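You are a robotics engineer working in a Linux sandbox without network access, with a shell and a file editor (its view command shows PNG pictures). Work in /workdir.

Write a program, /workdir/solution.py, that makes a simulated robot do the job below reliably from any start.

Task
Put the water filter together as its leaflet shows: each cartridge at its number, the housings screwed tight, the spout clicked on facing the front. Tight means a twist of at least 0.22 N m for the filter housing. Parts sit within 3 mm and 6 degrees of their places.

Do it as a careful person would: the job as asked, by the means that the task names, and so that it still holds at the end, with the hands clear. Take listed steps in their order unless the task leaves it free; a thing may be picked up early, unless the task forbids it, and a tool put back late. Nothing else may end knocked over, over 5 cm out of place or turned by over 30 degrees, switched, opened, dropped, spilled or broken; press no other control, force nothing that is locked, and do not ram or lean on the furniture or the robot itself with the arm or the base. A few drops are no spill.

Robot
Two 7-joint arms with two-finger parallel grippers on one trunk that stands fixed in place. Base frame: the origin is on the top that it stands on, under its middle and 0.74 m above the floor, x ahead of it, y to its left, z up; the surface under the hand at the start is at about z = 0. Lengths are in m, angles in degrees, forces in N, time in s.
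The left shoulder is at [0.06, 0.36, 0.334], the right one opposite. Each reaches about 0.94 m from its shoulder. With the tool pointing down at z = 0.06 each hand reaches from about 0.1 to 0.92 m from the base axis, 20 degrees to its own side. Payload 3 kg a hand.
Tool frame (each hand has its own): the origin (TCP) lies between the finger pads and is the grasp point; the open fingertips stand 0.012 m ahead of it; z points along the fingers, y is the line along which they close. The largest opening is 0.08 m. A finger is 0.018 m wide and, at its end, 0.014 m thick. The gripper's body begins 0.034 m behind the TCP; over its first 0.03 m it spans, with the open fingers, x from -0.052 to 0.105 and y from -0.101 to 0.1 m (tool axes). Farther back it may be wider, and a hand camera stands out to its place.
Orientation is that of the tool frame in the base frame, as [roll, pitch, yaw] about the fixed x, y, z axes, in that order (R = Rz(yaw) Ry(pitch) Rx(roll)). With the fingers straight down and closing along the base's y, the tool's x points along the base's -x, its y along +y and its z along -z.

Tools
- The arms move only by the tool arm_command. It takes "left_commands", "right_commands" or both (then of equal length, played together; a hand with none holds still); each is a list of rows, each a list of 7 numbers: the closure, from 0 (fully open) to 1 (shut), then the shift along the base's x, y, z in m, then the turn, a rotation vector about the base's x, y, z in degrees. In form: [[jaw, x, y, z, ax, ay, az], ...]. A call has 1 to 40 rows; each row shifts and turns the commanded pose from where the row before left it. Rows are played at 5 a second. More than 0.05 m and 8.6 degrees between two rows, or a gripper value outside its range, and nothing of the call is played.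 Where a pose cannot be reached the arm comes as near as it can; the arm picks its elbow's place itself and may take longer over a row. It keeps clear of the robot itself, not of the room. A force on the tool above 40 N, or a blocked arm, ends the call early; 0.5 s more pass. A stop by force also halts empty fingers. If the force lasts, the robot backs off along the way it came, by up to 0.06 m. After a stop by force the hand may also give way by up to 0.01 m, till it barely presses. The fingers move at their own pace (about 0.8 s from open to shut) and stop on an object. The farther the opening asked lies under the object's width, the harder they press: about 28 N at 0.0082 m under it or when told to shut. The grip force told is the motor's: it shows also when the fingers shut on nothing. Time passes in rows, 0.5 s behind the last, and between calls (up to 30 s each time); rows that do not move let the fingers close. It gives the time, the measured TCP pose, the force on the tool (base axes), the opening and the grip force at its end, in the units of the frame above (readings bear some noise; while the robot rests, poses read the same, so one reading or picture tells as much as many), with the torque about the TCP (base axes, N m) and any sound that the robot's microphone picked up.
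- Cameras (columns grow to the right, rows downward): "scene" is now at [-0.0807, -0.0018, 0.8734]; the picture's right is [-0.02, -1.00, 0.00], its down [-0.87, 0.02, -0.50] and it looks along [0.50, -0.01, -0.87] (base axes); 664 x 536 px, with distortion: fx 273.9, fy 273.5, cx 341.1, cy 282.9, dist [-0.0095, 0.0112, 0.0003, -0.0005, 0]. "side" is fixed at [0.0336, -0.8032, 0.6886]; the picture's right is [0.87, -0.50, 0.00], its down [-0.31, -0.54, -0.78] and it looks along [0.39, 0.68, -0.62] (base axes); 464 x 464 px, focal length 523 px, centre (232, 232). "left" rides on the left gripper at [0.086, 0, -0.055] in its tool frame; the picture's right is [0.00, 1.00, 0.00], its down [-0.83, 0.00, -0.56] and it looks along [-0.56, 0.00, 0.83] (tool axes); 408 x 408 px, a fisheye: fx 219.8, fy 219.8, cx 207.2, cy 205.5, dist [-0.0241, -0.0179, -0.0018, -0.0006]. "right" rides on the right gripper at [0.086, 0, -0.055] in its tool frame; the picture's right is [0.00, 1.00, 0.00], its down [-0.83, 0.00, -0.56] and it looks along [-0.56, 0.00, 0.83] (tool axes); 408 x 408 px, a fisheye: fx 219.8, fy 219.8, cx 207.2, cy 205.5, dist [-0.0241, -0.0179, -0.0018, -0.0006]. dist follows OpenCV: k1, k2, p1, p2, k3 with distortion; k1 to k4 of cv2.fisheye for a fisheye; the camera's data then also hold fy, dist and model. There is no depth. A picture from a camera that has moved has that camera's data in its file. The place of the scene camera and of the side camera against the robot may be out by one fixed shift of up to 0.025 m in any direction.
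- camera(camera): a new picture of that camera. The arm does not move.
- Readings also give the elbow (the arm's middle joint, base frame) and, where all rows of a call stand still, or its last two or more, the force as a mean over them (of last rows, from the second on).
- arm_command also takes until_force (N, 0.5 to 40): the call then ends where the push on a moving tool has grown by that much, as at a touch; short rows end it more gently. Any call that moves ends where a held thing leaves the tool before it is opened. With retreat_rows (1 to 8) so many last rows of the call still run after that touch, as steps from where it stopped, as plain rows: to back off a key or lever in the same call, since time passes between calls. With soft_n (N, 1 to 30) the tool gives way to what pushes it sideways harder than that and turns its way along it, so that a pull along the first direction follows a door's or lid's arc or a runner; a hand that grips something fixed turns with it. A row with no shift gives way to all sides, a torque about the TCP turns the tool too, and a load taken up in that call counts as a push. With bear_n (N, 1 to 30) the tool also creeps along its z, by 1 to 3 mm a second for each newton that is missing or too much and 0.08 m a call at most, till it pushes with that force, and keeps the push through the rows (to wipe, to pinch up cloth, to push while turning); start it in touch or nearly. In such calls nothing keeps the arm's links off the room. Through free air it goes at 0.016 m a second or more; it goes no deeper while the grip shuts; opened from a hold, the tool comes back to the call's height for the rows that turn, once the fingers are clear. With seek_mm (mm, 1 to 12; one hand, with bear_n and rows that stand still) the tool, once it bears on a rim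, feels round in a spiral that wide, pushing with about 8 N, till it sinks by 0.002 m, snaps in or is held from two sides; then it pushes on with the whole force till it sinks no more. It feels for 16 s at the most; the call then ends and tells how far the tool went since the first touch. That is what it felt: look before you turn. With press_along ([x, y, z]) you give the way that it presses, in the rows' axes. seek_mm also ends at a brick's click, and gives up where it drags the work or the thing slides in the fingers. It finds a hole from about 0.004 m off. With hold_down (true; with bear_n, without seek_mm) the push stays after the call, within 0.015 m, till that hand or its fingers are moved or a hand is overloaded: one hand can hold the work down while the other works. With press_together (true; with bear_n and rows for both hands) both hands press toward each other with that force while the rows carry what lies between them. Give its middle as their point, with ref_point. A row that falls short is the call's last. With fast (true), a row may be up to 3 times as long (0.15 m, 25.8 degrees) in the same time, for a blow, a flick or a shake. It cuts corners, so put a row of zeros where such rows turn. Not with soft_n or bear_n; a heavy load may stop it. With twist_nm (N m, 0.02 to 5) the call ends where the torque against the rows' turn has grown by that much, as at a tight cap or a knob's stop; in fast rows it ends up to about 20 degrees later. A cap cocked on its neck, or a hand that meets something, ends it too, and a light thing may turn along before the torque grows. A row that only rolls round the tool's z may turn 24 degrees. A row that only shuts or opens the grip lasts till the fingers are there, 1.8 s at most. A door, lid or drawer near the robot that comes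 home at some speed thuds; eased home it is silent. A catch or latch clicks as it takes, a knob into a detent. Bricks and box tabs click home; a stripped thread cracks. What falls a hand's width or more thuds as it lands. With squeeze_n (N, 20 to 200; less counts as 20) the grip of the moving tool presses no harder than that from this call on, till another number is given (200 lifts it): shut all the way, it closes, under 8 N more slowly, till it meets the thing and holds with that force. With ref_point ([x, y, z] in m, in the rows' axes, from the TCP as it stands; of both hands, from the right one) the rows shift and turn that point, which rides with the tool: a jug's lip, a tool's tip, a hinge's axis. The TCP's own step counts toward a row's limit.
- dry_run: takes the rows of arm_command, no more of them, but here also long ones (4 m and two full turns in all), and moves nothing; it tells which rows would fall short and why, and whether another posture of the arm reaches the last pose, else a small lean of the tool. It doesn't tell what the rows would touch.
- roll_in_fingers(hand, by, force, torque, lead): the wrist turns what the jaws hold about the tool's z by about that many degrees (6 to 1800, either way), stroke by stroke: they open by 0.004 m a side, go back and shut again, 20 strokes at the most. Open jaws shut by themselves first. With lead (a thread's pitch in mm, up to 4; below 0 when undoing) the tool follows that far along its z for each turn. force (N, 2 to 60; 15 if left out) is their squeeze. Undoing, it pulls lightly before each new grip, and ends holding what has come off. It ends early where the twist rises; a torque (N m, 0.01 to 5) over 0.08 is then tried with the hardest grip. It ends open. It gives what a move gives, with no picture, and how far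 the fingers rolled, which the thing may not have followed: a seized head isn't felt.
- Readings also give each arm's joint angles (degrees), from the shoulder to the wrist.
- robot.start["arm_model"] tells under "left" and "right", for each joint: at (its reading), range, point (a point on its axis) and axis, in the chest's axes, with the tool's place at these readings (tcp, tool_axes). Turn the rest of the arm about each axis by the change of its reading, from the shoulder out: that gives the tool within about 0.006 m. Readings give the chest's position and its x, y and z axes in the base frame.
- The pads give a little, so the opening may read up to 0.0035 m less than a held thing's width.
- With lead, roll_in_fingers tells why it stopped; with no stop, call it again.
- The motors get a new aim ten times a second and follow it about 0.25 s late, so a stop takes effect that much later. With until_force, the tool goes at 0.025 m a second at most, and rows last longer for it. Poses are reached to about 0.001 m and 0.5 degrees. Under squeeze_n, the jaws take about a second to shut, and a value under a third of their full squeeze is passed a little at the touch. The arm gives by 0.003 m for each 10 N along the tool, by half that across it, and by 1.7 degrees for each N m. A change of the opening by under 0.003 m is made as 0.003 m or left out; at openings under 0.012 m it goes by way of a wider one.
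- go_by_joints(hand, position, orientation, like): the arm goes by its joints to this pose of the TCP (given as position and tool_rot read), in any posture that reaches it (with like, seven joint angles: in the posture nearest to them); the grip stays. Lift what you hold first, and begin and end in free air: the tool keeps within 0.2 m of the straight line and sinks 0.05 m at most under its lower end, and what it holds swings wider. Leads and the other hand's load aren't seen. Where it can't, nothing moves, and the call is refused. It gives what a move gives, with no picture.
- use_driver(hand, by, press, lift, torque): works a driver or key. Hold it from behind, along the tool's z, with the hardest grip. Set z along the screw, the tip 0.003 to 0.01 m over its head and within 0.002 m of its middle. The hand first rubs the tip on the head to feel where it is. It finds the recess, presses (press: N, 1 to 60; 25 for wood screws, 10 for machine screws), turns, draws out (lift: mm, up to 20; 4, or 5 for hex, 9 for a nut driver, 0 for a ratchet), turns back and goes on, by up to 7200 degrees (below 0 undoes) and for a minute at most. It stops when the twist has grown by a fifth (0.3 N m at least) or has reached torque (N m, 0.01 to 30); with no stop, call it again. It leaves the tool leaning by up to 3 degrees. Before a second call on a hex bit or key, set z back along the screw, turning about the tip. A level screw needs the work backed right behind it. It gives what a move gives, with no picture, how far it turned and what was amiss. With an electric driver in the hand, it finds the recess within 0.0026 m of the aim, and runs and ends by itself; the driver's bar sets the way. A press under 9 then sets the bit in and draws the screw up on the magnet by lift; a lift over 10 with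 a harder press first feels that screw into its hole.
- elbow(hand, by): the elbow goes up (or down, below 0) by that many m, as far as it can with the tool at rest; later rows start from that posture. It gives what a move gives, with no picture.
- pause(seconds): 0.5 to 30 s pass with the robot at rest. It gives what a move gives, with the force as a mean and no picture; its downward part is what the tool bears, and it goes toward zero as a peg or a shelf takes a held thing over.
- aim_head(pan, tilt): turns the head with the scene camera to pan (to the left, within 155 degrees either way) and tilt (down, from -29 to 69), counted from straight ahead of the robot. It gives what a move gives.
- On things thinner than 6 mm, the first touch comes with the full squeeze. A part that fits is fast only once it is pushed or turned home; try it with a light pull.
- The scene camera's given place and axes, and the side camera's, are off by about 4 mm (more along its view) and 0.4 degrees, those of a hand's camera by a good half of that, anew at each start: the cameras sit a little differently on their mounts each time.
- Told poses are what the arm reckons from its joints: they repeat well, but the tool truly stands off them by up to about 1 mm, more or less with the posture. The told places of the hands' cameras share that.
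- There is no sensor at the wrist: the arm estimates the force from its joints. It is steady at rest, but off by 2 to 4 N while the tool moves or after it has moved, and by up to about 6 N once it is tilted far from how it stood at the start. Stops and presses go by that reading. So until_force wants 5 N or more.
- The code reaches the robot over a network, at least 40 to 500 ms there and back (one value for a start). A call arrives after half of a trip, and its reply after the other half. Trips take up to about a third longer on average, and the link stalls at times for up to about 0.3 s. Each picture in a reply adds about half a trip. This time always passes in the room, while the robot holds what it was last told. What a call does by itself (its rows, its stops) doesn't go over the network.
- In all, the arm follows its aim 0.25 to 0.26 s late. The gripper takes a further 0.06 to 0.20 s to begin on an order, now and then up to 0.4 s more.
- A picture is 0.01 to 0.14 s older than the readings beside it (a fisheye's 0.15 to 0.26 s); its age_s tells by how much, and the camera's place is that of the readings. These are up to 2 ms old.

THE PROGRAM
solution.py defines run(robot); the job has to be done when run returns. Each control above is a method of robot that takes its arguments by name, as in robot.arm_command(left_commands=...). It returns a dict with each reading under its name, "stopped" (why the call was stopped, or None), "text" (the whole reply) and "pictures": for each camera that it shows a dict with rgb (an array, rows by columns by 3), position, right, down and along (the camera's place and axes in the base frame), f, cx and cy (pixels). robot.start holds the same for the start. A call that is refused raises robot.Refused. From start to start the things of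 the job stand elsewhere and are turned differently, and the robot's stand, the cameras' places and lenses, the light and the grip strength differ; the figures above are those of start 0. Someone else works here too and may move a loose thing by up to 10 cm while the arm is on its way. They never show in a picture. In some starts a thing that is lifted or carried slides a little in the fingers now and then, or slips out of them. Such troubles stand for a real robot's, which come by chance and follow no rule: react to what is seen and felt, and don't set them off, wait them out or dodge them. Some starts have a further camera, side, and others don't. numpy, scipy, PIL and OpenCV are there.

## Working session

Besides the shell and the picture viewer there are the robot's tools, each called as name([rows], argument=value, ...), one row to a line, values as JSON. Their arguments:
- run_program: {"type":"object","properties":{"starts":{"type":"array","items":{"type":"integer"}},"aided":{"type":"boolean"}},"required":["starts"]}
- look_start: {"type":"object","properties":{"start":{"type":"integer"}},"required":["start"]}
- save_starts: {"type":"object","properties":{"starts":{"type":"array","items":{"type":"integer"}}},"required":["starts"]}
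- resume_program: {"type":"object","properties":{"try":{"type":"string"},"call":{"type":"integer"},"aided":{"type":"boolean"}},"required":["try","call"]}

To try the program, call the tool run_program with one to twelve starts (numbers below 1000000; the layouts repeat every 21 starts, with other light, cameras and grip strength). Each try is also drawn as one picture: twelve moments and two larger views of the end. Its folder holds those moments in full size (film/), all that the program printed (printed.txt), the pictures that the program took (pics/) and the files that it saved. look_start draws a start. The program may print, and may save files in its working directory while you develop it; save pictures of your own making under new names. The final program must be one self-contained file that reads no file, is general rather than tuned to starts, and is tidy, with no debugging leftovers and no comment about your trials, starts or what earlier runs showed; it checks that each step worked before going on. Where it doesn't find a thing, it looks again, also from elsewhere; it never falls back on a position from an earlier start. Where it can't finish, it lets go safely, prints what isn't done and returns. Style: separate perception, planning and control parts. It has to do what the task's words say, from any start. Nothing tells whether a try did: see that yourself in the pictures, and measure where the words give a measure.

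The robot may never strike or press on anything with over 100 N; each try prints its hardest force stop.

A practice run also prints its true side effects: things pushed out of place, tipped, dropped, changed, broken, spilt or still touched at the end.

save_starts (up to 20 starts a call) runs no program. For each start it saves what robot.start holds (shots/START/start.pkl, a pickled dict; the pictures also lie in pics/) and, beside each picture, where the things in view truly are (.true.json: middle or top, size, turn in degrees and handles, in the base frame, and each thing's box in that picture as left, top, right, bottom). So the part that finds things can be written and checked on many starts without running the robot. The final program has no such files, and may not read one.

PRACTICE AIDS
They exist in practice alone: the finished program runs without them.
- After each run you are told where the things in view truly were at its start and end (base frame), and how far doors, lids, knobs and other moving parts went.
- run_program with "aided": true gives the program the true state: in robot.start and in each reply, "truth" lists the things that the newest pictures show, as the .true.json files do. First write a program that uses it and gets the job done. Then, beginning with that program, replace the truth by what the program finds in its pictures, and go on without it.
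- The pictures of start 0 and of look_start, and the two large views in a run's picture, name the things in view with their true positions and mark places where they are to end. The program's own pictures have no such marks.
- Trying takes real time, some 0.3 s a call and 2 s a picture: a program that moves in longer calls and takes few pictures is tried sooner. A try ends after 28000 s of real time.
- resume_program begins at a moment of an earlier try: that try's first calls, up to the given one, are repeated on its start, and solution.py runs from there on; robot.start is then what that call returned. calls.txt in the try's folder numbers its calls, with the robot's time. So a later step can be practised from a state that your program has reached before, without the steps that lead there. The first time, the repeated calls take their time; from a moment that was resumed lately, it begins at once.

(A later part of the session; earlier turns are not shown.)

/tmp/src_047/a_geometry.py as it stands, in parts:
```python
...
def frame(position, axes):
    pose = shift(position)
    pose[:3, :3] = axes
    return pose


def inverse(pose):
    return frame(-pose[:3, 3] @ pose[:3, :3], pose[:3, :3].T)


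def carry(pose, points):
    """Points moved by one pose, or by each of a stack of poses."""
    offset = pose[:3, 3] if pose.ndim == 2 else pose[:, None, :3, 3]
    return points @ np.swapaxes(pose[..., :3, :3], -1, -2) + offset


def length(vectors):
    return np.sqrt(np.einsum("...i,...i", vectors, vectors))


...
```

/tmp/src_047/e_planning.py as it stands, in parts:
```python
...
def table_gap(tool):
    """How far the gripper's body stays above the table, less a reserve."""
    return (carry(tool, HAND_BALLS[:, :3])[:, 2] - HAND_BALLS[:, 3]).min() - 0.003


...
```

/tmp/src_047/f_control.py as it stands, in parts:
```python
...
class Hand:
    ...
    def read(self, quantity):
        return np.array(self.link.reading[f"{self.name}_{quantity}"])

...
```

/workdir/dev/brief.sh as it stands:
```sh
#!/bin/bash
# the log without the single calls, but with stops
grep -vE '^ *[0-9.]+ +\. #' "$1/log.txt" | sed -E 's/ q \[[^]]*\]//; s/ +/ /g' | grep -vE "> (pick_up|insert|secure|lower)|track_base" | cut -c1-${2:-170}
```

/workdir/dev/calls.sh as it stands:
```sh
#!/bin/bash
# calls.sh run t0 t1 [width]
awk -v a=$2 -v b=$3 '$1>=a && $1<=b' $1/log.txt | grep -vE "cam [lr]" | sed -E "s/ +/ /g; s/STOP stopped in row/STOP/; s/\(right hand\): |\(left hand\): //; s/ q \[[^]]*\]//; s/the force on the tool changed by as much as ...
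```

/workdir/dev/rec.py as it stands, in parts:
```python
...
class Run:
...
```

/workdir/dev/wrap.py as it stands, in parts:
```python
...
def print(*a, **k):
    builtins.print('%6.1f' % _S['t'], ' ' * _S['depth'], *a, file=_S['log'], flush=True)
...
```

run_program(starts=[28,29,30,31,32,33], aided=true)

```text
start 28: the program ran to its end; ended at 2824 s after 1279 calls; force stops 2, the hardest at 41 N; side effects: filter core2 was dropped, not set down; filter bowl2 was dropped, not set down; filter core3 was dropped, not set down; picture: runs/047_start28/film.png
truly, at the start (base frame, m): sealing ring middle [0.275, 0.283, 0.021], turned -82.0 degrees; sediment cartridge middle [0.395, 0.422, 0.048], turned -88.0 degrees; end cap middle [0.107, -0.231, 0.007], turned -65.0 degrees; sealing ring middle [0.346, 0.293, 0.021], turned -82.0 degrees; carbon cartridge middle [0.185, 0.289, 0.048], turned -98.0 degrees; end cap middle [0.541, -0.142, 0.007], turned -134.0 degrees; sealing ring middle [0.417, 0.303, 0.021], turned -82.0 degrees; block cartridge middle [0.214, 0.582, 0.048], turned -137.0 degrees; end cap middle [0.193, -0.401, 0.007], turned 121.0 degrees; filter housing middle [0.218, -0.206, 0.026], turned 134.0 degrees; filter housing middle [0.345, -0.167, 0.052], turned -84.0 degrees; filter housing middle [0.459, -0.16, 0.052], turned -94.0 degrees; filter spout middle [0.427, 0.091, 0.031], turned -167.0 degrees; filter leaflet middle [0.592, 0.185, 0.133], turned -91.0 degrees; seal rest middle [0.346, 0.293, 0.009], turned -82.0 degrees; water filter base middle [0.27, 0.057, 0.03], turned -90.0 degrees
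truly, at the end (base frame, m): sealing ring middle [0.265, -0.016, 0.04], turned 97.0 degrees; sediment cartridge middle [0.268, 0.165, 0.086], turned -135.0 degrees; end cap middle [0.267, 0.075, 0.132], turned -155.0 degrees; sealing ring middle [0.267, 0.165, 0.04], turned -100.0 degrees; carbon cartridge middle [0.266, 0.074, 0.086], turned -114.0 degrees; end cap middle [0.268, 0.164, 0.132], turned -70.0 degrees; sealing ring middle [0.266, 0.074, 0.04], turned -27.0 degrees; block cartridge middle [0.265, -0.016, 0.086], turned -151.0 degrees; end cap middle [0.303, 0.483, 0.007], turned -7.0 degrees; filter housing middle [0.266, 0.075, 0.095], turned -55.0 degrees; filter housing middle [0.265, -0.015, 0.095], turned -74.0 degrees; filter housing middle [0.267, 0.165, 0.095], turned -71.0 degrees; filter spout middle [0.239, -0.078, 0.069], turned -95.0 degrees; filter leaflet middle [0.593, 0.185, 0.133], turned -91.0 degrees; seal rest middle [0.339, 0.297, 0.009], turned -80.0 degrees

start 29: the program ran to its end; ended at 2986 s after 1499 calls; force stops 0; side effects: none; picture: runs/047_start29/film.png
truly, at the start (base frame, m): sealing ring middle [0.295, 0.202, 0.021], turned -96.0 degrees; sediment cartridge middle [0.295, 0.3, 0.048], turned -93.0 degrees; end cap middle [0.131, -0.156, 0.007], turned -155.0 degrees; sealing ring middle [0.366, 0.194, 0.021], turned -96.0 degrees; carbon cartridge middle [0.178, 0.238, 0.048], turned -86.0 degrees; end cap middle [0.335, -0.478, 0.007], turned 13.0 degrees; sealing ring middle [0.438, 0.186, 0.021], turned -96.0 degrees; block cartridge middle [0.32, 0.466, 0.048], turned -117.0 degrees; end cap middle [0.241, -0.408, 0.007], turned -20.0 degrees; filter housing middle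 [0.234, -0.308, 0.026], turned -45.0 degrees; filter housing middle [0.336, -0.278, 0.052], turned -89.0 degrees; filter housing middle [0.454, -0.227, 0.052], turned -47.0 degrees; filter spout middle [0.409, -0.097, 0.031], turned 169.0 degrees; filter leaflet middle [0.61, 0.048, 0.133], turned -91.0 degrees; seal rest middle [0.366, 0.194, 0.009], turned -96.0 degrees; water filter base middle [0.27, -0.043, 0.03], turned -90.0 degrees
truly, at the end (base frame, m): sealing ring middle [0.268, -0.116, 0.04], turned 114.0 degrees; sediment cartridge middle [0.266, 0.064, 0.086], turned -133.0 degrees; sealing ring middle [0.267, -0.027, 0.04], turned -159.0 degrees; carbon cartridge middle [0.268, -0.027, 0.086], turned -165.0 degrees; end cap middle [0.266, 0.064, 0.132], turned 91.0 degrees; sealing ring middle [0.265, 0.064, 0.04], turned -66.0 degrees; block cartridge middle [0.269, -0.117, 0.086], turned 153.0 degrees; end cap middle [0.375, 0.102, 0.007], turned 55.0 degrees; filter housing middle [0.268, -0.027, 0.095], turned -56.0 degrees; filter housing middle [0.266, 0.063, 0.095], turned -65.0 degrees; filter housing middle [0.269, -0.117, 0.095], turned 80.0 degrees; filter spout middle [0.413, -0.262, 0.01], turned 146.0 degrees; water filter base middle [0.268, -0.042, 0.03], turned -89.0 degrees; filter leaflet middle [0.61, 0.048, 0.133], turned -91.0 degrees; seal rest middle [0.367, 0.196, 0.009], turned -97.0 degrees

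start 30: the program ran to its end; ended at 2285 s after 973 calls; force stops 0; side effects: none; picture: runs/047_start30/film.png
truly, at the start (base frame, m): sealing ring middle [0.368, 0.232, 0.021], turned -89.0 degrees; sediment cartridge middle [0.471, 0.339, 0.048], turned -115.0 degrees; end cap middle [0.285, -0.307, 0.007], turned -173.0 degrees; sealing ring middle [0.44, 0.234, 0.021], turned -89.0 degrees; carbon cartridge middle [0.298, 0.299, 0.048], turned -84.0 degrees; end cap middle [0.175, -0.29, 0.007], turned 140.0 degrees; sealing ring middle [0.512, 0.236, 0.021], turned -89.0 degrees; block cartridge middle [0.306, 0.396, 0.048], turned 128.0 degrees; end cap middle [0.448, -0.44, 0.007], turned -54.0 degrees; filter housing middle [0.226, -0.214, 0.052], turned -98.0 degrees; filter housing middle [0.438, -0.265, 0.052], turned -99.0 degrees; filter housing middle [0.558, -0.246, 0.026], turned 124.0 degrees; filter spout middle [0.518, 0.024, 0.031], turned -170.0 degrees; water filter base middle [0.37, 0.007, 0.03], turned -90.0 degrees; filter leaflet middle [0.69, 0.113, 0.133], turned -89.0 degrees; seal rest middle [0.44, 0.234, 0.009], turned -89.0 degrees
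truly, at the end (base frame, m): sealing ring middle [0.369, 0.02, 0.04], turned -94.0 degrees; sediment cartridge middle [0.369, 0.111, 0.086], turned -159.0 degrees; end cap middle [0.369, 0.021, 0.132], turned -158.0 degrees; sealing ring middle [0.369, 0.111, 0.04], turned -108.0 degrees; carbon cartridge middle [0.369, 0.02, 0.086], turned -87.0 degrees; end cap middle [0.37, -0.07, 0.132], turned 128.0 degrees; sealing ring middle [0.369, -0.07, 0.04], turned 142.0 degrees; block cartridge middle [0.369, -0.07, 0.086], turned 99.0 degrees; end cap middle [0.368, 0.11, 0.132], turned 52.0 degrees; filter housing middle [0.369, 0.02, 0.095], turned 153.0 degrees; filter housing middle [0.368, 0.11, 0.095], turned -47.0 degrees; filter housing middle [0.369, -0.07, 0.095], turned -36.0 degrees; filter spout middle [0.376, -0.106, 0.069], turned -110.0 degrees; seal rest middle [0.439, 0.233, 0.009], turned -89.0 degrees

start 31: the program ran to its end; ended at 2300 s after 1161 calls; force stops 0; side effects: none; picture: runs/047_start31/film.png
truly, at the start (base frame, m): sealing ring middle [0.313, 0.279, 0.021], turned -89.0 degrees; sediment cartridge middle [0.337, 0.412, 0.048], turned -169.0 degrees; end cap middle [0.382, -0.35, 0.007], turned -81.0 degrees; sealing ring middle [0.385, 0.28, 0.021], turned -89.0 degrees; carbon cartridge middle [0.216, 0.278, 0.048], turned 29.0 degrees; end cap middle [0.18, -0.111, 0.007], turned 151.0 degrees; sealing ring middle [0.457, 0.281, 0.021], turned -89.0 degrees; block cartridge middle [0.343, 0.533, 0.048], turned 118.0 degrees; end cap middle [0.547, -0.281, 0.007], turned 50.0 degrees; filter housing middle [0.273, -0.164, 0.052], turned -81.0 degrees; filter housing middle [0.383, -0.195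, 0.026], turned -112.0 degrees; filter housing middle [0.468, -0.06, 0.052], turned -59.0 degrees; filter spout middle [0.451, 0.044, 0.031], turned -147.0 degrees; filter leaflet middle [0.655, 0.107, 0.133], turned -93.0 degrees; water filter base middle [0.32, 0.057, 0.03], turned -90.0 degrees; seal rest middle [0.385, 0.28, 0.009], turned -89.0 degrees
truly, at the end (base frame, m): sealing ring middle [0.32, -0.018, 0.04], turned -113.0 degrees; sediment cartridge middle [0.32, 0.163, 0.086], turned -54.0 degrees; end cap middle [0.32, 0.073, 0.132], turned -20.0 degrees; sealing ring middle [0.319, 0.072, 0.04], turned -84.0 degrees; carbon cartridge middle [0.32, 0.073, 0.086], turned -104.0 degrees; end cap middle [0.319, -0.018, 0.132], turned 104.0 degrees; sealing ring middle [0.319, 0.163, 0.04], turned -121.0 degrees; block cartridge middle [0.319, -0.018, 0.086], turned -154.0 degrees; end cap middle [0.321, 0.163, 0.132], turned 156.0 degrees; filter housing middle [0.319, -0.018, 0.095], turned -88.0 degrees; filter housing middle [0.319, 0.072, 0.095], turned -49.0 degrees; filter housing middle [0.319, 0.162, 0.095], turned -34.0 degrees; filter spout middle [0.295, -0.081, 0.069], turned -91.0 degrees; seal rest middle [0.385, 0.285, 0.009], turned -90.0 degrees

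start 32: the program ran to its end; ended at 2593 s after 1206 calls; force stops 0; side effects: filter core2 was dropped, not set down; filter bowl2 was dropped, not set down; filter core3 was dropped, not set down; picture: runs/047_start32/film.png
truly, at the start (base frame, m): sealing ring middle [0.35, 0.232, 0.021], turned -82.0 degrees; sediment cartridge middle [0.465, 0.364, 0.048], turned -96.0 degrees; end cap middle [0.35, -0.35, 0.007], turned -36.0 degrees; sealing ring middle [0.422, 0.242, 0.021], turned -82.0 degrees; carbon cartridge middle [0.35, 0.391, 0.048], turned 123.0 degrees; end cap middle [0.259, -0.07, 0.007], turned 150.0 degrees; sealing ring middle [0.493, 0.252, 0.021], turned -82.0 degrees; block cartridge middle [0.384, 0.492, 0.048], turned 58.0 degrees; end cap middle [0.115, -0.242, 0.007], turned -143.0 degrees; filter housing middle [0.354, -0.225, 0.052], turned -120.0 degrees; filter housing middle [0.492, -0.257, 0.052], turned -72.0 degrees; filter housing middle [0.562, -0.164, 0.026], turned -177.0 degrees; filter spout middle [0.479, -0.016, 0.031], turned -158.0 degrees; filter leaflet middle [0.687, 0.154, 0.133], turned -90.0 degrees; seal rest middle [0.422, 0.242, 0.009], turned -82.0 degrees; water filter base middle [0.37, 0.007, 0.03], turned -90.0 degrees
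truly, at the end (base frame, m): sealing ring middle [0.373, -0.068, 0.04], turned -142.0 degrees; sediment cartridge middle [0.377, 0.113, 0.086], turned -106.0 degrees; end cap middle [0.377, 0.112, 0.132], turned 2.0 degrees; sealing ring middle [0.374, 0.022, 0.04], turned -84.0 degrees; carbon cartridge middle [0.375, 0.022, 0.086], turned 77.0 degrees; end cap middle [0.451, 0.039, 0.007], turned 169.0 degrees; sealing ring middle [0.376, 0.113, 0.04], turned -116.0 degrees; block cartridge middle [0.372, -0.067, 0.086], turned 150.0 degrees; filter housing middle [0.377, 0.112, 0.095], turned -157.0 degrees; filter housing middle [0.372, -0.067, 0.095], turned -119.0 degrees; filter housing middle [0.374, 0.022, 0.095], turned 96.0 degrees; filter spout middle [0.346, -0.128, 0.069], turned -99.0 degrees; seal rest middle [0.404, 0.237, 0.009], turned -85.0 degrees; filter leaflet middle [0.688, 0.154, 0.133], turned -90.0 degrees

start 33: the program ran to its end; ended at 3653 s after 1650 calls; force stops 0; side effects: filter bowl3 was dropped, not set down; filter core3 was dropped, not set down; filter core2 was dropped, not set down; picture: runs/047_start33/film.png
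truly, at the start (base frame, m): sealing ring middle [0.324, 0.239, 0.021], turned -90.0 degrees; sediment cartridge middle [0.343, 0.408, 0.048], turned -102.0 degrees; end cap middle [0.266, -0.332, 0.007], turned 17.0 degrees; sealing ring middle [0.396, 0.239, 0.021], turned -90.0 degrees; carbon cartridge middle [0.244, 0.23, 0.048], turned -136.0 degrees; end cap middle [0.17, -0.169, 0.007], turned -57.0 degrees; sealing ring middle [0.468, 0.239, 0.021], turned -90.0 degrees; block cartridge middle [0.27, 0.33, 0.048], turned -101.0 degrees; end cap middle [0.434, -0.373, 0.007], turned 133.0 degrees; filter housing middle [0.303, -0.214, 0.026], turned -20.0 degrees; filter housing middle [0.405, -0.241, 0.052], turned -89.0 degrees; filter housing middle [0.524, -0.211, 0.052], turned -74.0 degrees; filter spout middle [0.445, -0.072, 0.01], turned 1.0 degrees; filter leaflet middle [0.617, 0.098, 0.133], turned -90.0 degrees; water filter base middle [0.32, 0.007, 0.03], turned -90.0 degrees; seal rest middle [0.396, 0.239, 0.009], turned -90.0 degrees
truly, at the end (base frame, m): sealing ring middle [0.319, -0.07, 0.04], turned -138.0 degrees; sediment cartridge middle [0.511, 0.01, 0.016], turned -180.0 degrees; end cap middle [0.32, 0.384, 0.007], turned -66.0 degrees; sealing ring middle [0.319, 0.111, 0.041], turned -133.0 degrees; carbon cartridge middle [0.32, 0.021, 0.086], turned -137.0 degrees; end cap middle [0.16, 0.136, 0.007], turned -157.0 degrees; sealing ring middle [0.32, 0.021, 0.04], turned -113.0 degrees; block cartridge middle [0.318, -0.068, 0.086], turned 170.0 degrees; end cap middle [0.337, 0.106, 0.056], turned 177.0 degrees; filter housing middle [0.319, 0.021, 0.095], turned -74.0 degrees; filter housing middle [0.319, -0.069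, 0.095], turned 53.0 degrees; filter housing middle [0.42, 0.023, 0.026], turned -158.0 degrees; filter spout middle [0.307, -0.124, 0.075], turned -79.0 degrees; seal rest middle [0.394, 0.241, 0.009], turned -90.0 degrees
```

```bash
cd /workdir; python3 dev/drops.py runs/047_* | cut -c1-260
```

```text
== runs/047_start28
  96 ring 1 lift []
 235 ring 2 lift []
 427 ring 3 lift [z16 l36/144 e1]
 559 cartridge 1 travel [z17 l90/90 e0]
 737 cartridge 2 down []
 833 cartridge 3 travel [z48 l0/90 e43] <cartridge 3 has moved> RAKE RAKE
1134 cap 1 lift []
1273 cap 2 travel [z7 l180/180 e0]
1412 cap 3 lift [z7 l180/180 e1] STAGE <there is no clear way for right ar> STAGE <cap has moved> STAGE <cap has moved> STAGE <cap has moved> STAGE <cap has moved> SKIP
1832 housing 1 lift [z26 l90/90 e1]
2085 housing 2 travel [z26 l90/90 e1; z26 l90/90 e1] <right hand was force on tool passe> STAGE
2680 spout lift [z13 l94/95 e4] STAGE
== runs/047_start29
  91 ring 1 travel [z2 l0/135 e34]
 223 ring 2 down []
 340 ring 3 lift []
 450 cartridge 1 <left hand was held thing left tool> []  522 cartridge 1 travel [z66 l0/0 e1]
 640 cartridge 2 travel [z17 l90/90 e1] RAKE STAGE STAGE <left hand was held thing left tool> STAGE
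1019 cartridge 3 lift []
1135 cap 1 lift []
1246 cap 2 lift []
1351 cap 3 travel [z7 l180/180 e2] STAGE <cap has moved> STAGE <cap has moved>+ STAGE <cap has moved> <cap is no longer where it was> SKIP
1674 housing 1 travel [z26 l90/90 e2; z26 l90/90 e2] <housing has moved>
1950 housing 2 lift [z26 l90/90 e1; z26 l90/90 e1]
2192 housing 3 travel [z44 l114/116 e1] <housing is no longer where it was>+ <there is no room around housing> STAGE
2606 spout lift [z13 l94/95 e3] STAGE STAGE <right hand was held thing left too> STAGE STAGE STAGE <there is no clear way for right ar> <right arm was held thing left tool> STAGE STAGE STAGE <there is no clear way for right ar>+ SKIP <there is no clear way for
== runs/047_start30
  94 ring 1 lift []
 239 ring 2 lift []
 376 ring 3 travel []
 508 cartridge 1 down []
 602 cartridge 2 down [z85 l17/0 e13] <there is no room around cartridge >+
 767 cartridge 3 lift [z17 l90/90 e0] STAGE STAGE
1007 cap 1 lift []
1178 cap 3 lift [] STAGE
1826 spout travel [z76 l96/0 e154] <no spout is within reach>++++ SKIP
== runs/047_start31
  88 ring 1 lift []
 223 ring 2 lift []
 363 ring 3 travel [z50 l21/22 e1]
 484 cartridge 1 travel [z17 l90/90 e2] STAGE
 672 cartridge 2 lift [z17 l90/90 e1] RAKE RAKE STAGE <left arm cannot make its reach> RAKE STAGE
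1111 cartridge 3 lift [z17 l90/90 e2] STAGE
1260 cap 1 lift []
1368 cap 2 lift []
1480 cap 3 lift []
1755 housing 2 lift [z26 l90/90 e1; z26 l90/90 e1]
1982 housing 3 lift [z26 l90/90 e1]
2200 spout lift []
== runs/047_start32
  93 ring 1 lift []
 213 ring 2 lift []
 340 ring 3 lift []
 465 cartridge 1 travel [z17 l90/90 e2] STAGE <right hand was held thing left too>
 713 cartridge 2 down []
 802 cartridge 3 travel [z17 l90/90 e1] RAKE RAKE
1104 cap 1 travel [z7 l0/180 e2]
1294 cap 2 lift [z20 l90/180 e14]
1389 cap 3 <cap has moved> STAGE 1426 cap 3 travel [z7 l180/180 e2] STAGE <cap is no longer where it was>+++ SKIP
1792 housing 1 travel [z26 l90/90 e0; z26 l90/90 e1] <housing is not down and tight>
2446 spout down [z73 l92/0 e177] <spout does not face front>+
== runs/047_start33
  92 ring 1 lift []
 221 ring 2 lift []
 369 ring 3 down []
 506 cartridge 1 travel [z17 l90/90 e37] <base and its leaflet were not seen> <no cartridge 1 is within reach> <base and its leaflet were not seen> RAKE RAKE <there is no clear way for left arm> RAKE RAKE <base and its leaflet were not seen> SKIP
1056 cartridge 2 travel [z86 l0/0 e1]
1174 cartridge 3 travel [z86 l0/0 e1]
1287 cap 1 lift <base and its leaflet were not seen> [] <part is not on its seat>+ STAGE <cap has moved> <part is not on its seat> SKIP
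1778 cap 2 <cap has moved> STAGE 1812 cap 2 travel [z7 l180/180 e1; z7 l0/180 e1] <cap has moved>++ STAGE <cap has moved> SKIP
1973 cap 3 <cap has moved> STAGE <cap has moved> STAGE <cap has moved> [z7 l0/180 e3] <cap has moved> RAKE RAKE <cap has moved> RAKE <go_by_joints was refused: it found> SKIP
2290 housing 1 <go_by_joints was refused: it found> [z26 l90/90 e0] 2350 housing 1 travel [z26 l90/90 e1; z26 l90/90 e0] <fingers missed housing>+++ SKIP
2711 housing 2 lift [z26 l90/90 e1; z26 l90/90 e0] STAGE <left hand fell short> STAGE <housing did not reach table> STAGE
3117 housing 3 lift [z26 l90/90 e1] <part does not go on>
3452 spout <spout has moved> 3487 spout down <base and its leaflet were not seen> [z13 l94/95 e296] <no spout is within reach>++ SKIP
```

```bash
cd /workdir; dev/brief.sh runs/047_start28 150 | sed -n '/complete cap 3/,/complete housing 1/p' | grep -v "^ *\(base\|leaflet\|rest\|housing\|spout\) at" | sed -n '5,48p'; dev/calls.sh runs/047_start28 1580 1640 200 | grep -A9 -m1 "check_load" | tail -9
```

```text
1412.4 DROP lift cap at [ 394.3 -284. 121.1]
1412.4 cap 3: dropped on purpose
1412.4 > recover 
1412.4 > survey 
1436.1 = find_parts 
 cap at [ 408.5 -283.9 7. ] lean 180.0 | err [ 0.5 0.1 -0. ] true tilt 180
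1436.1 = next_pick <right [ 411.5 -284.7 17.3] tilt -28 yaw 165 cost 336> (4.3s)
1464.8 = track cap at [ 406.4 -283.1 7. ] lean 180.0 | err [-1.6 0.9 -0. ] true tilt 180 (0.1s)
1468.4 = track cap at [ 405.6 -283.2 7. ] lean 180.0 | err [-2.4 0.8 -0. ] true tilt 180 (0.1s)
1476.0 = check_load in tool [ 1.4 -0.1 11.7] [27.4 -0.1] cap at [ 482. -304.2 156.7] lean 179.4 | err [-3. 0.8 -0.3] true tilt 180 (0.1s)
1476.0 = next_place <right [321.9 453.2 26.4] tilt 52 yaw -75 cost 298> False (4.8s)
1476.0 > set_down <right [321.9 453.2 26.4] tilt 52 yaw -75 cost 298>
1476.0 cap 3: there is no clear way for the right arm
1476.0 > recover 
1484.2 = next_place <right [ 360. -327. 26.4] tilt 52 yaw -90 cost 184> False (4.8s)
1484.2 > set_down <right [ 360. -327. 26.4] tilt 52 yaw -90 cost 184>
1495.4 = check_load in tool [ 1.7 -0.1 12.1] [27.6 -0.1] cap at [ 359.8 -316.1 168.8] lean 98.8 | err [-0.2 -0.1 -3.2] true tilt 100 (0.1s)
1505.3 = track cap at [ 356.8 -308.1 20.7] lean 99.7 | err [ 0.8 -12.1 13.7] true tilt 180 (0.1s)
1505.3 = next_pick <right [ 357.7 -302.5 26.3] tilt 13 yaw 91 cost 165> (14.0s)
1522.9 = track cap at [ 357.3 -305. 20.8] lean 80.3 | err [ 1.3 -9. 13.8] true tilt 180 (0.1s)
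1522.9 cap 3: the cap has moved
1522.9 > recover 
1522.9 > survey 
1544.8 = find_parts 
 cap at [ 355.3 -295.3 7. ] lean 180.0 | err [-0.7 0.7 -0. ] true tilt 180
1592.3 = find_parts 
 cap at [ 355.5 -295.6 7. ] lean 180.0 | err [-0.5 0.4 0. ] true tilt 180
1592.3 = next_pick <right [ 358.5 -296.4 17.3] tilt -28 yaw 165 cost 319> (4.4s)
1620.3 = track cap at [ 354.1 -295.7 7. ] lean 180.0 | err [-1.9 0.3 0. ] true tilt 180 (0.1s)
1624.2 = track cap at [ 352.7 -295.4 7. ] lean 180.0 | err [-3.3 0.6 0. ] true tilt 180 (0.1s)
1631.9 = check_load in tool [ 1.8 0. 11.1] [27.4 -0.2] cap at [ 428.9 -317.3 156.7] lean 179.4 | err [-4.1 0.7 -0.3] true tilt 180 (0.1s)
1631.9 = next_place <right [321.7 453.4 25.6] tilt 52 yaw -76 cost 311> False (4.3s)
1631.9 > set_down <right [321.7 453.4 25.6] tilt 52 yaw -76 cost 311>
1643.5 !! refused go_by_joints it found no way there; nothing moved
1648.3 = check_load in tool [ 1.5 0.1 11.7] [26.8 -0.1] cap at [320. 463.1 168.4] lean 99.8 | err [ 1. 0.1 -5.6] true tilt 100 (0.1s)
1658.1 = track cap at [321.9 492.7 7. ] lean 0.0 | err [-1.1 3.7 -0. ] true tilt 180 (0.3s)
1658.1 = next_pick <left [323.5 493.1 16.4] tilt 15 yaw 15 cost 248> (1.7s)
1668.7 = track cap at [321.9 489.7 7. ] lean 180.0 | err [-1.1 0.7 0. ] true tilt 180 (0.1s)
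1668.7 cap 3: the cap has moved
1668.7 > recover 
1668.7 = next_pick <left [324.9 490.5 17.3] tilt -28 yaw -165 cost 340> (4.9s)
1679.4 = track cap at [319.8 489.2 7. ] lean 180.0 | err [-3.2 0.2 0. ] true tilt 180 (0.1s)
1683.0 = track cap at [320. 488.5 7. ] lean 180.0 | err [-3. -0.5 0. ] true tilt 180 (0.1s)
1690.6 = check_load in tool [ 1.8 -0.1 11.1] [27.6 -0. ] cap at [397.3 508.7 156.7] lean 179.2 | err [-2.7 -0.3 -0.3] true tilt 180 (0.1s)
1631.9 = check_load in tool [1.8 0. 11.1] [27.4 -0.2] cap at [428.9 -317.3 156.7] lean 179.4 | err [-4.1 0.7 -0.3] tt 180 (0.1s)
1631.9 = next_place <right [321.7 453.4 25.6] tilt 52 yaw -76 cost 311> False (4.3s)
1631.9 > set_down <right [321.7 453.4 25.6] tilt 52 yaw -76 cost 311>
1639.7 . #757 go_ r -> [379.9 -82. 188.5] [174.1 18.5 -1.1] F [0.7 0.8 0.1] Mz -0.07 gap 38.6 37.9 
```

```bash
cd /workdir; cat > dev/q45.py <<'E'
import sys; A=sys.argv[1:]; sys.argv=sys.argv[:1]
exec(open('/workdir/dev/rec.py').read())
for a in A:
    run,t0,t1,name=a.split(':'); R=Run('runs/'+run); print(a)
    for j,(n,k,r) in enumerate(R.record):
        if isinstance(r,str) or not float(t0)<=r.get('time_s',0)<=float(t1) or n in('dry_run','camera'): continue
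        h=k.get('hand') or ('left' if 'left_commands' in k else 'right'); p=np.array(r[h+'_position'])
        T=frame(p,Rotation.from_euler('xyz',r[h+'_tool_rot'],degrees=True).as_matrix())
        c=[x for x in r.get('truth') or [] if name in x['name']]; x=min(c,key=lambda x:length(np.array(x['centre'])-p)) if c else None
        print('%6.1f'%r['time_s'],n[:3],{a:v for a,v in k.items() if a in('until_force','squeeze_n')},(p*1e3).round(1),'tgap %.1f'%(table_gap(T)*1e3+3),'F',r[h+'_ft_force'],'gap %.1f'%(r[h+'_finger_gap']*1e3),'S' if r['stopped'] else '',x and ((np.array(x['centre'])*1e3).round(),x['tilt'],(carry(inverse(T),np.array(x['centre']))*1e3).round(1)))
    del R
E
OPENBLAS_NUM_THREADS=1 python3 dev/q45.py 047_start28:1470:1476:cap 047_start28:1496:1505:cap 047_start28:1650:1658:cap | sed 's/array//g'
```

```text
047_start28:1470:1476:cap
1471.6 arm {'until_force': 9} [ 409.  -284.1   17.6] tgap 6.9 F [1.7, -0.1, 0.6] gap 56.9  (([ 408., -284.,    7.]), 180, ([4.1, 0.1, 9.8]))
1473.2 arm {'squeeze_n': 40} [ 409.  -284.1   17.7] tgap 7.0 F [1.7, -0.1, 0.7] gap 39.1  (([ 408., -284.,    7.]), 180, ([4.1, 0.1, 9.9]))
1476.0 arm {} [ 486.1 -305.3  167.6] tgap 156.9 F [1.0, 1.3, -0.7] gap 39.1  (([ 485., -305.,  157.]), 180, ([ 4. , -0. ,  9.9]))
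047_start28:1496:1505:cap
1499.2 arm {} [ 359.9 -328.3   36.5] tgap 24.0 F [0.2, 0.2, 0.9] gap 39.1  (([ 360., -318.,   34.]), 100, ([4.3, 0.1, 9.7]))
1501.3 arm {'until_force': 6} [ 360.1 -328.    23.2] tgap 10.7 F [-0.2, 0.7, 2.3] gap 39.1  (([ 360., -318.,   21.]), 100, ([ 4.4, -0.1,  9.3]))
1502.6 arm {} [ 360.1 -328.    23.1] tgap 10.6 F [0.1, 0.7, 1.0] gap 57.1  (([ 356., -296.,    7.]), 180, ([ 6.8, -4.1, 35.2]))
047_start28:1650:1658:cap
1652.0 arm {} [320.9 453.2  36.8] tgap 23.1 F [0.0, -0.3, 0.4] gap 38.6  (([318., 463.,  36.]), 99, ([ 5.5, -0.3,  8.7]))
1654.1 arm {'until_force': 6} [320.6 453.5  21.9] tgap 8.3 F [0.9, 0.5, -0.4] gap 38.6  (([318., 464.,  21.]), 99, ([5.8, 0.2, 9.2]))
1655.4 arm {} [320.6 453.6  21.8] tgap 8.2 F [0.3, 0.8, -0.6] gap 57.6  (([323., 489.,   7.]), 180, ([ 8.3, 11.8, 35.6]))
```

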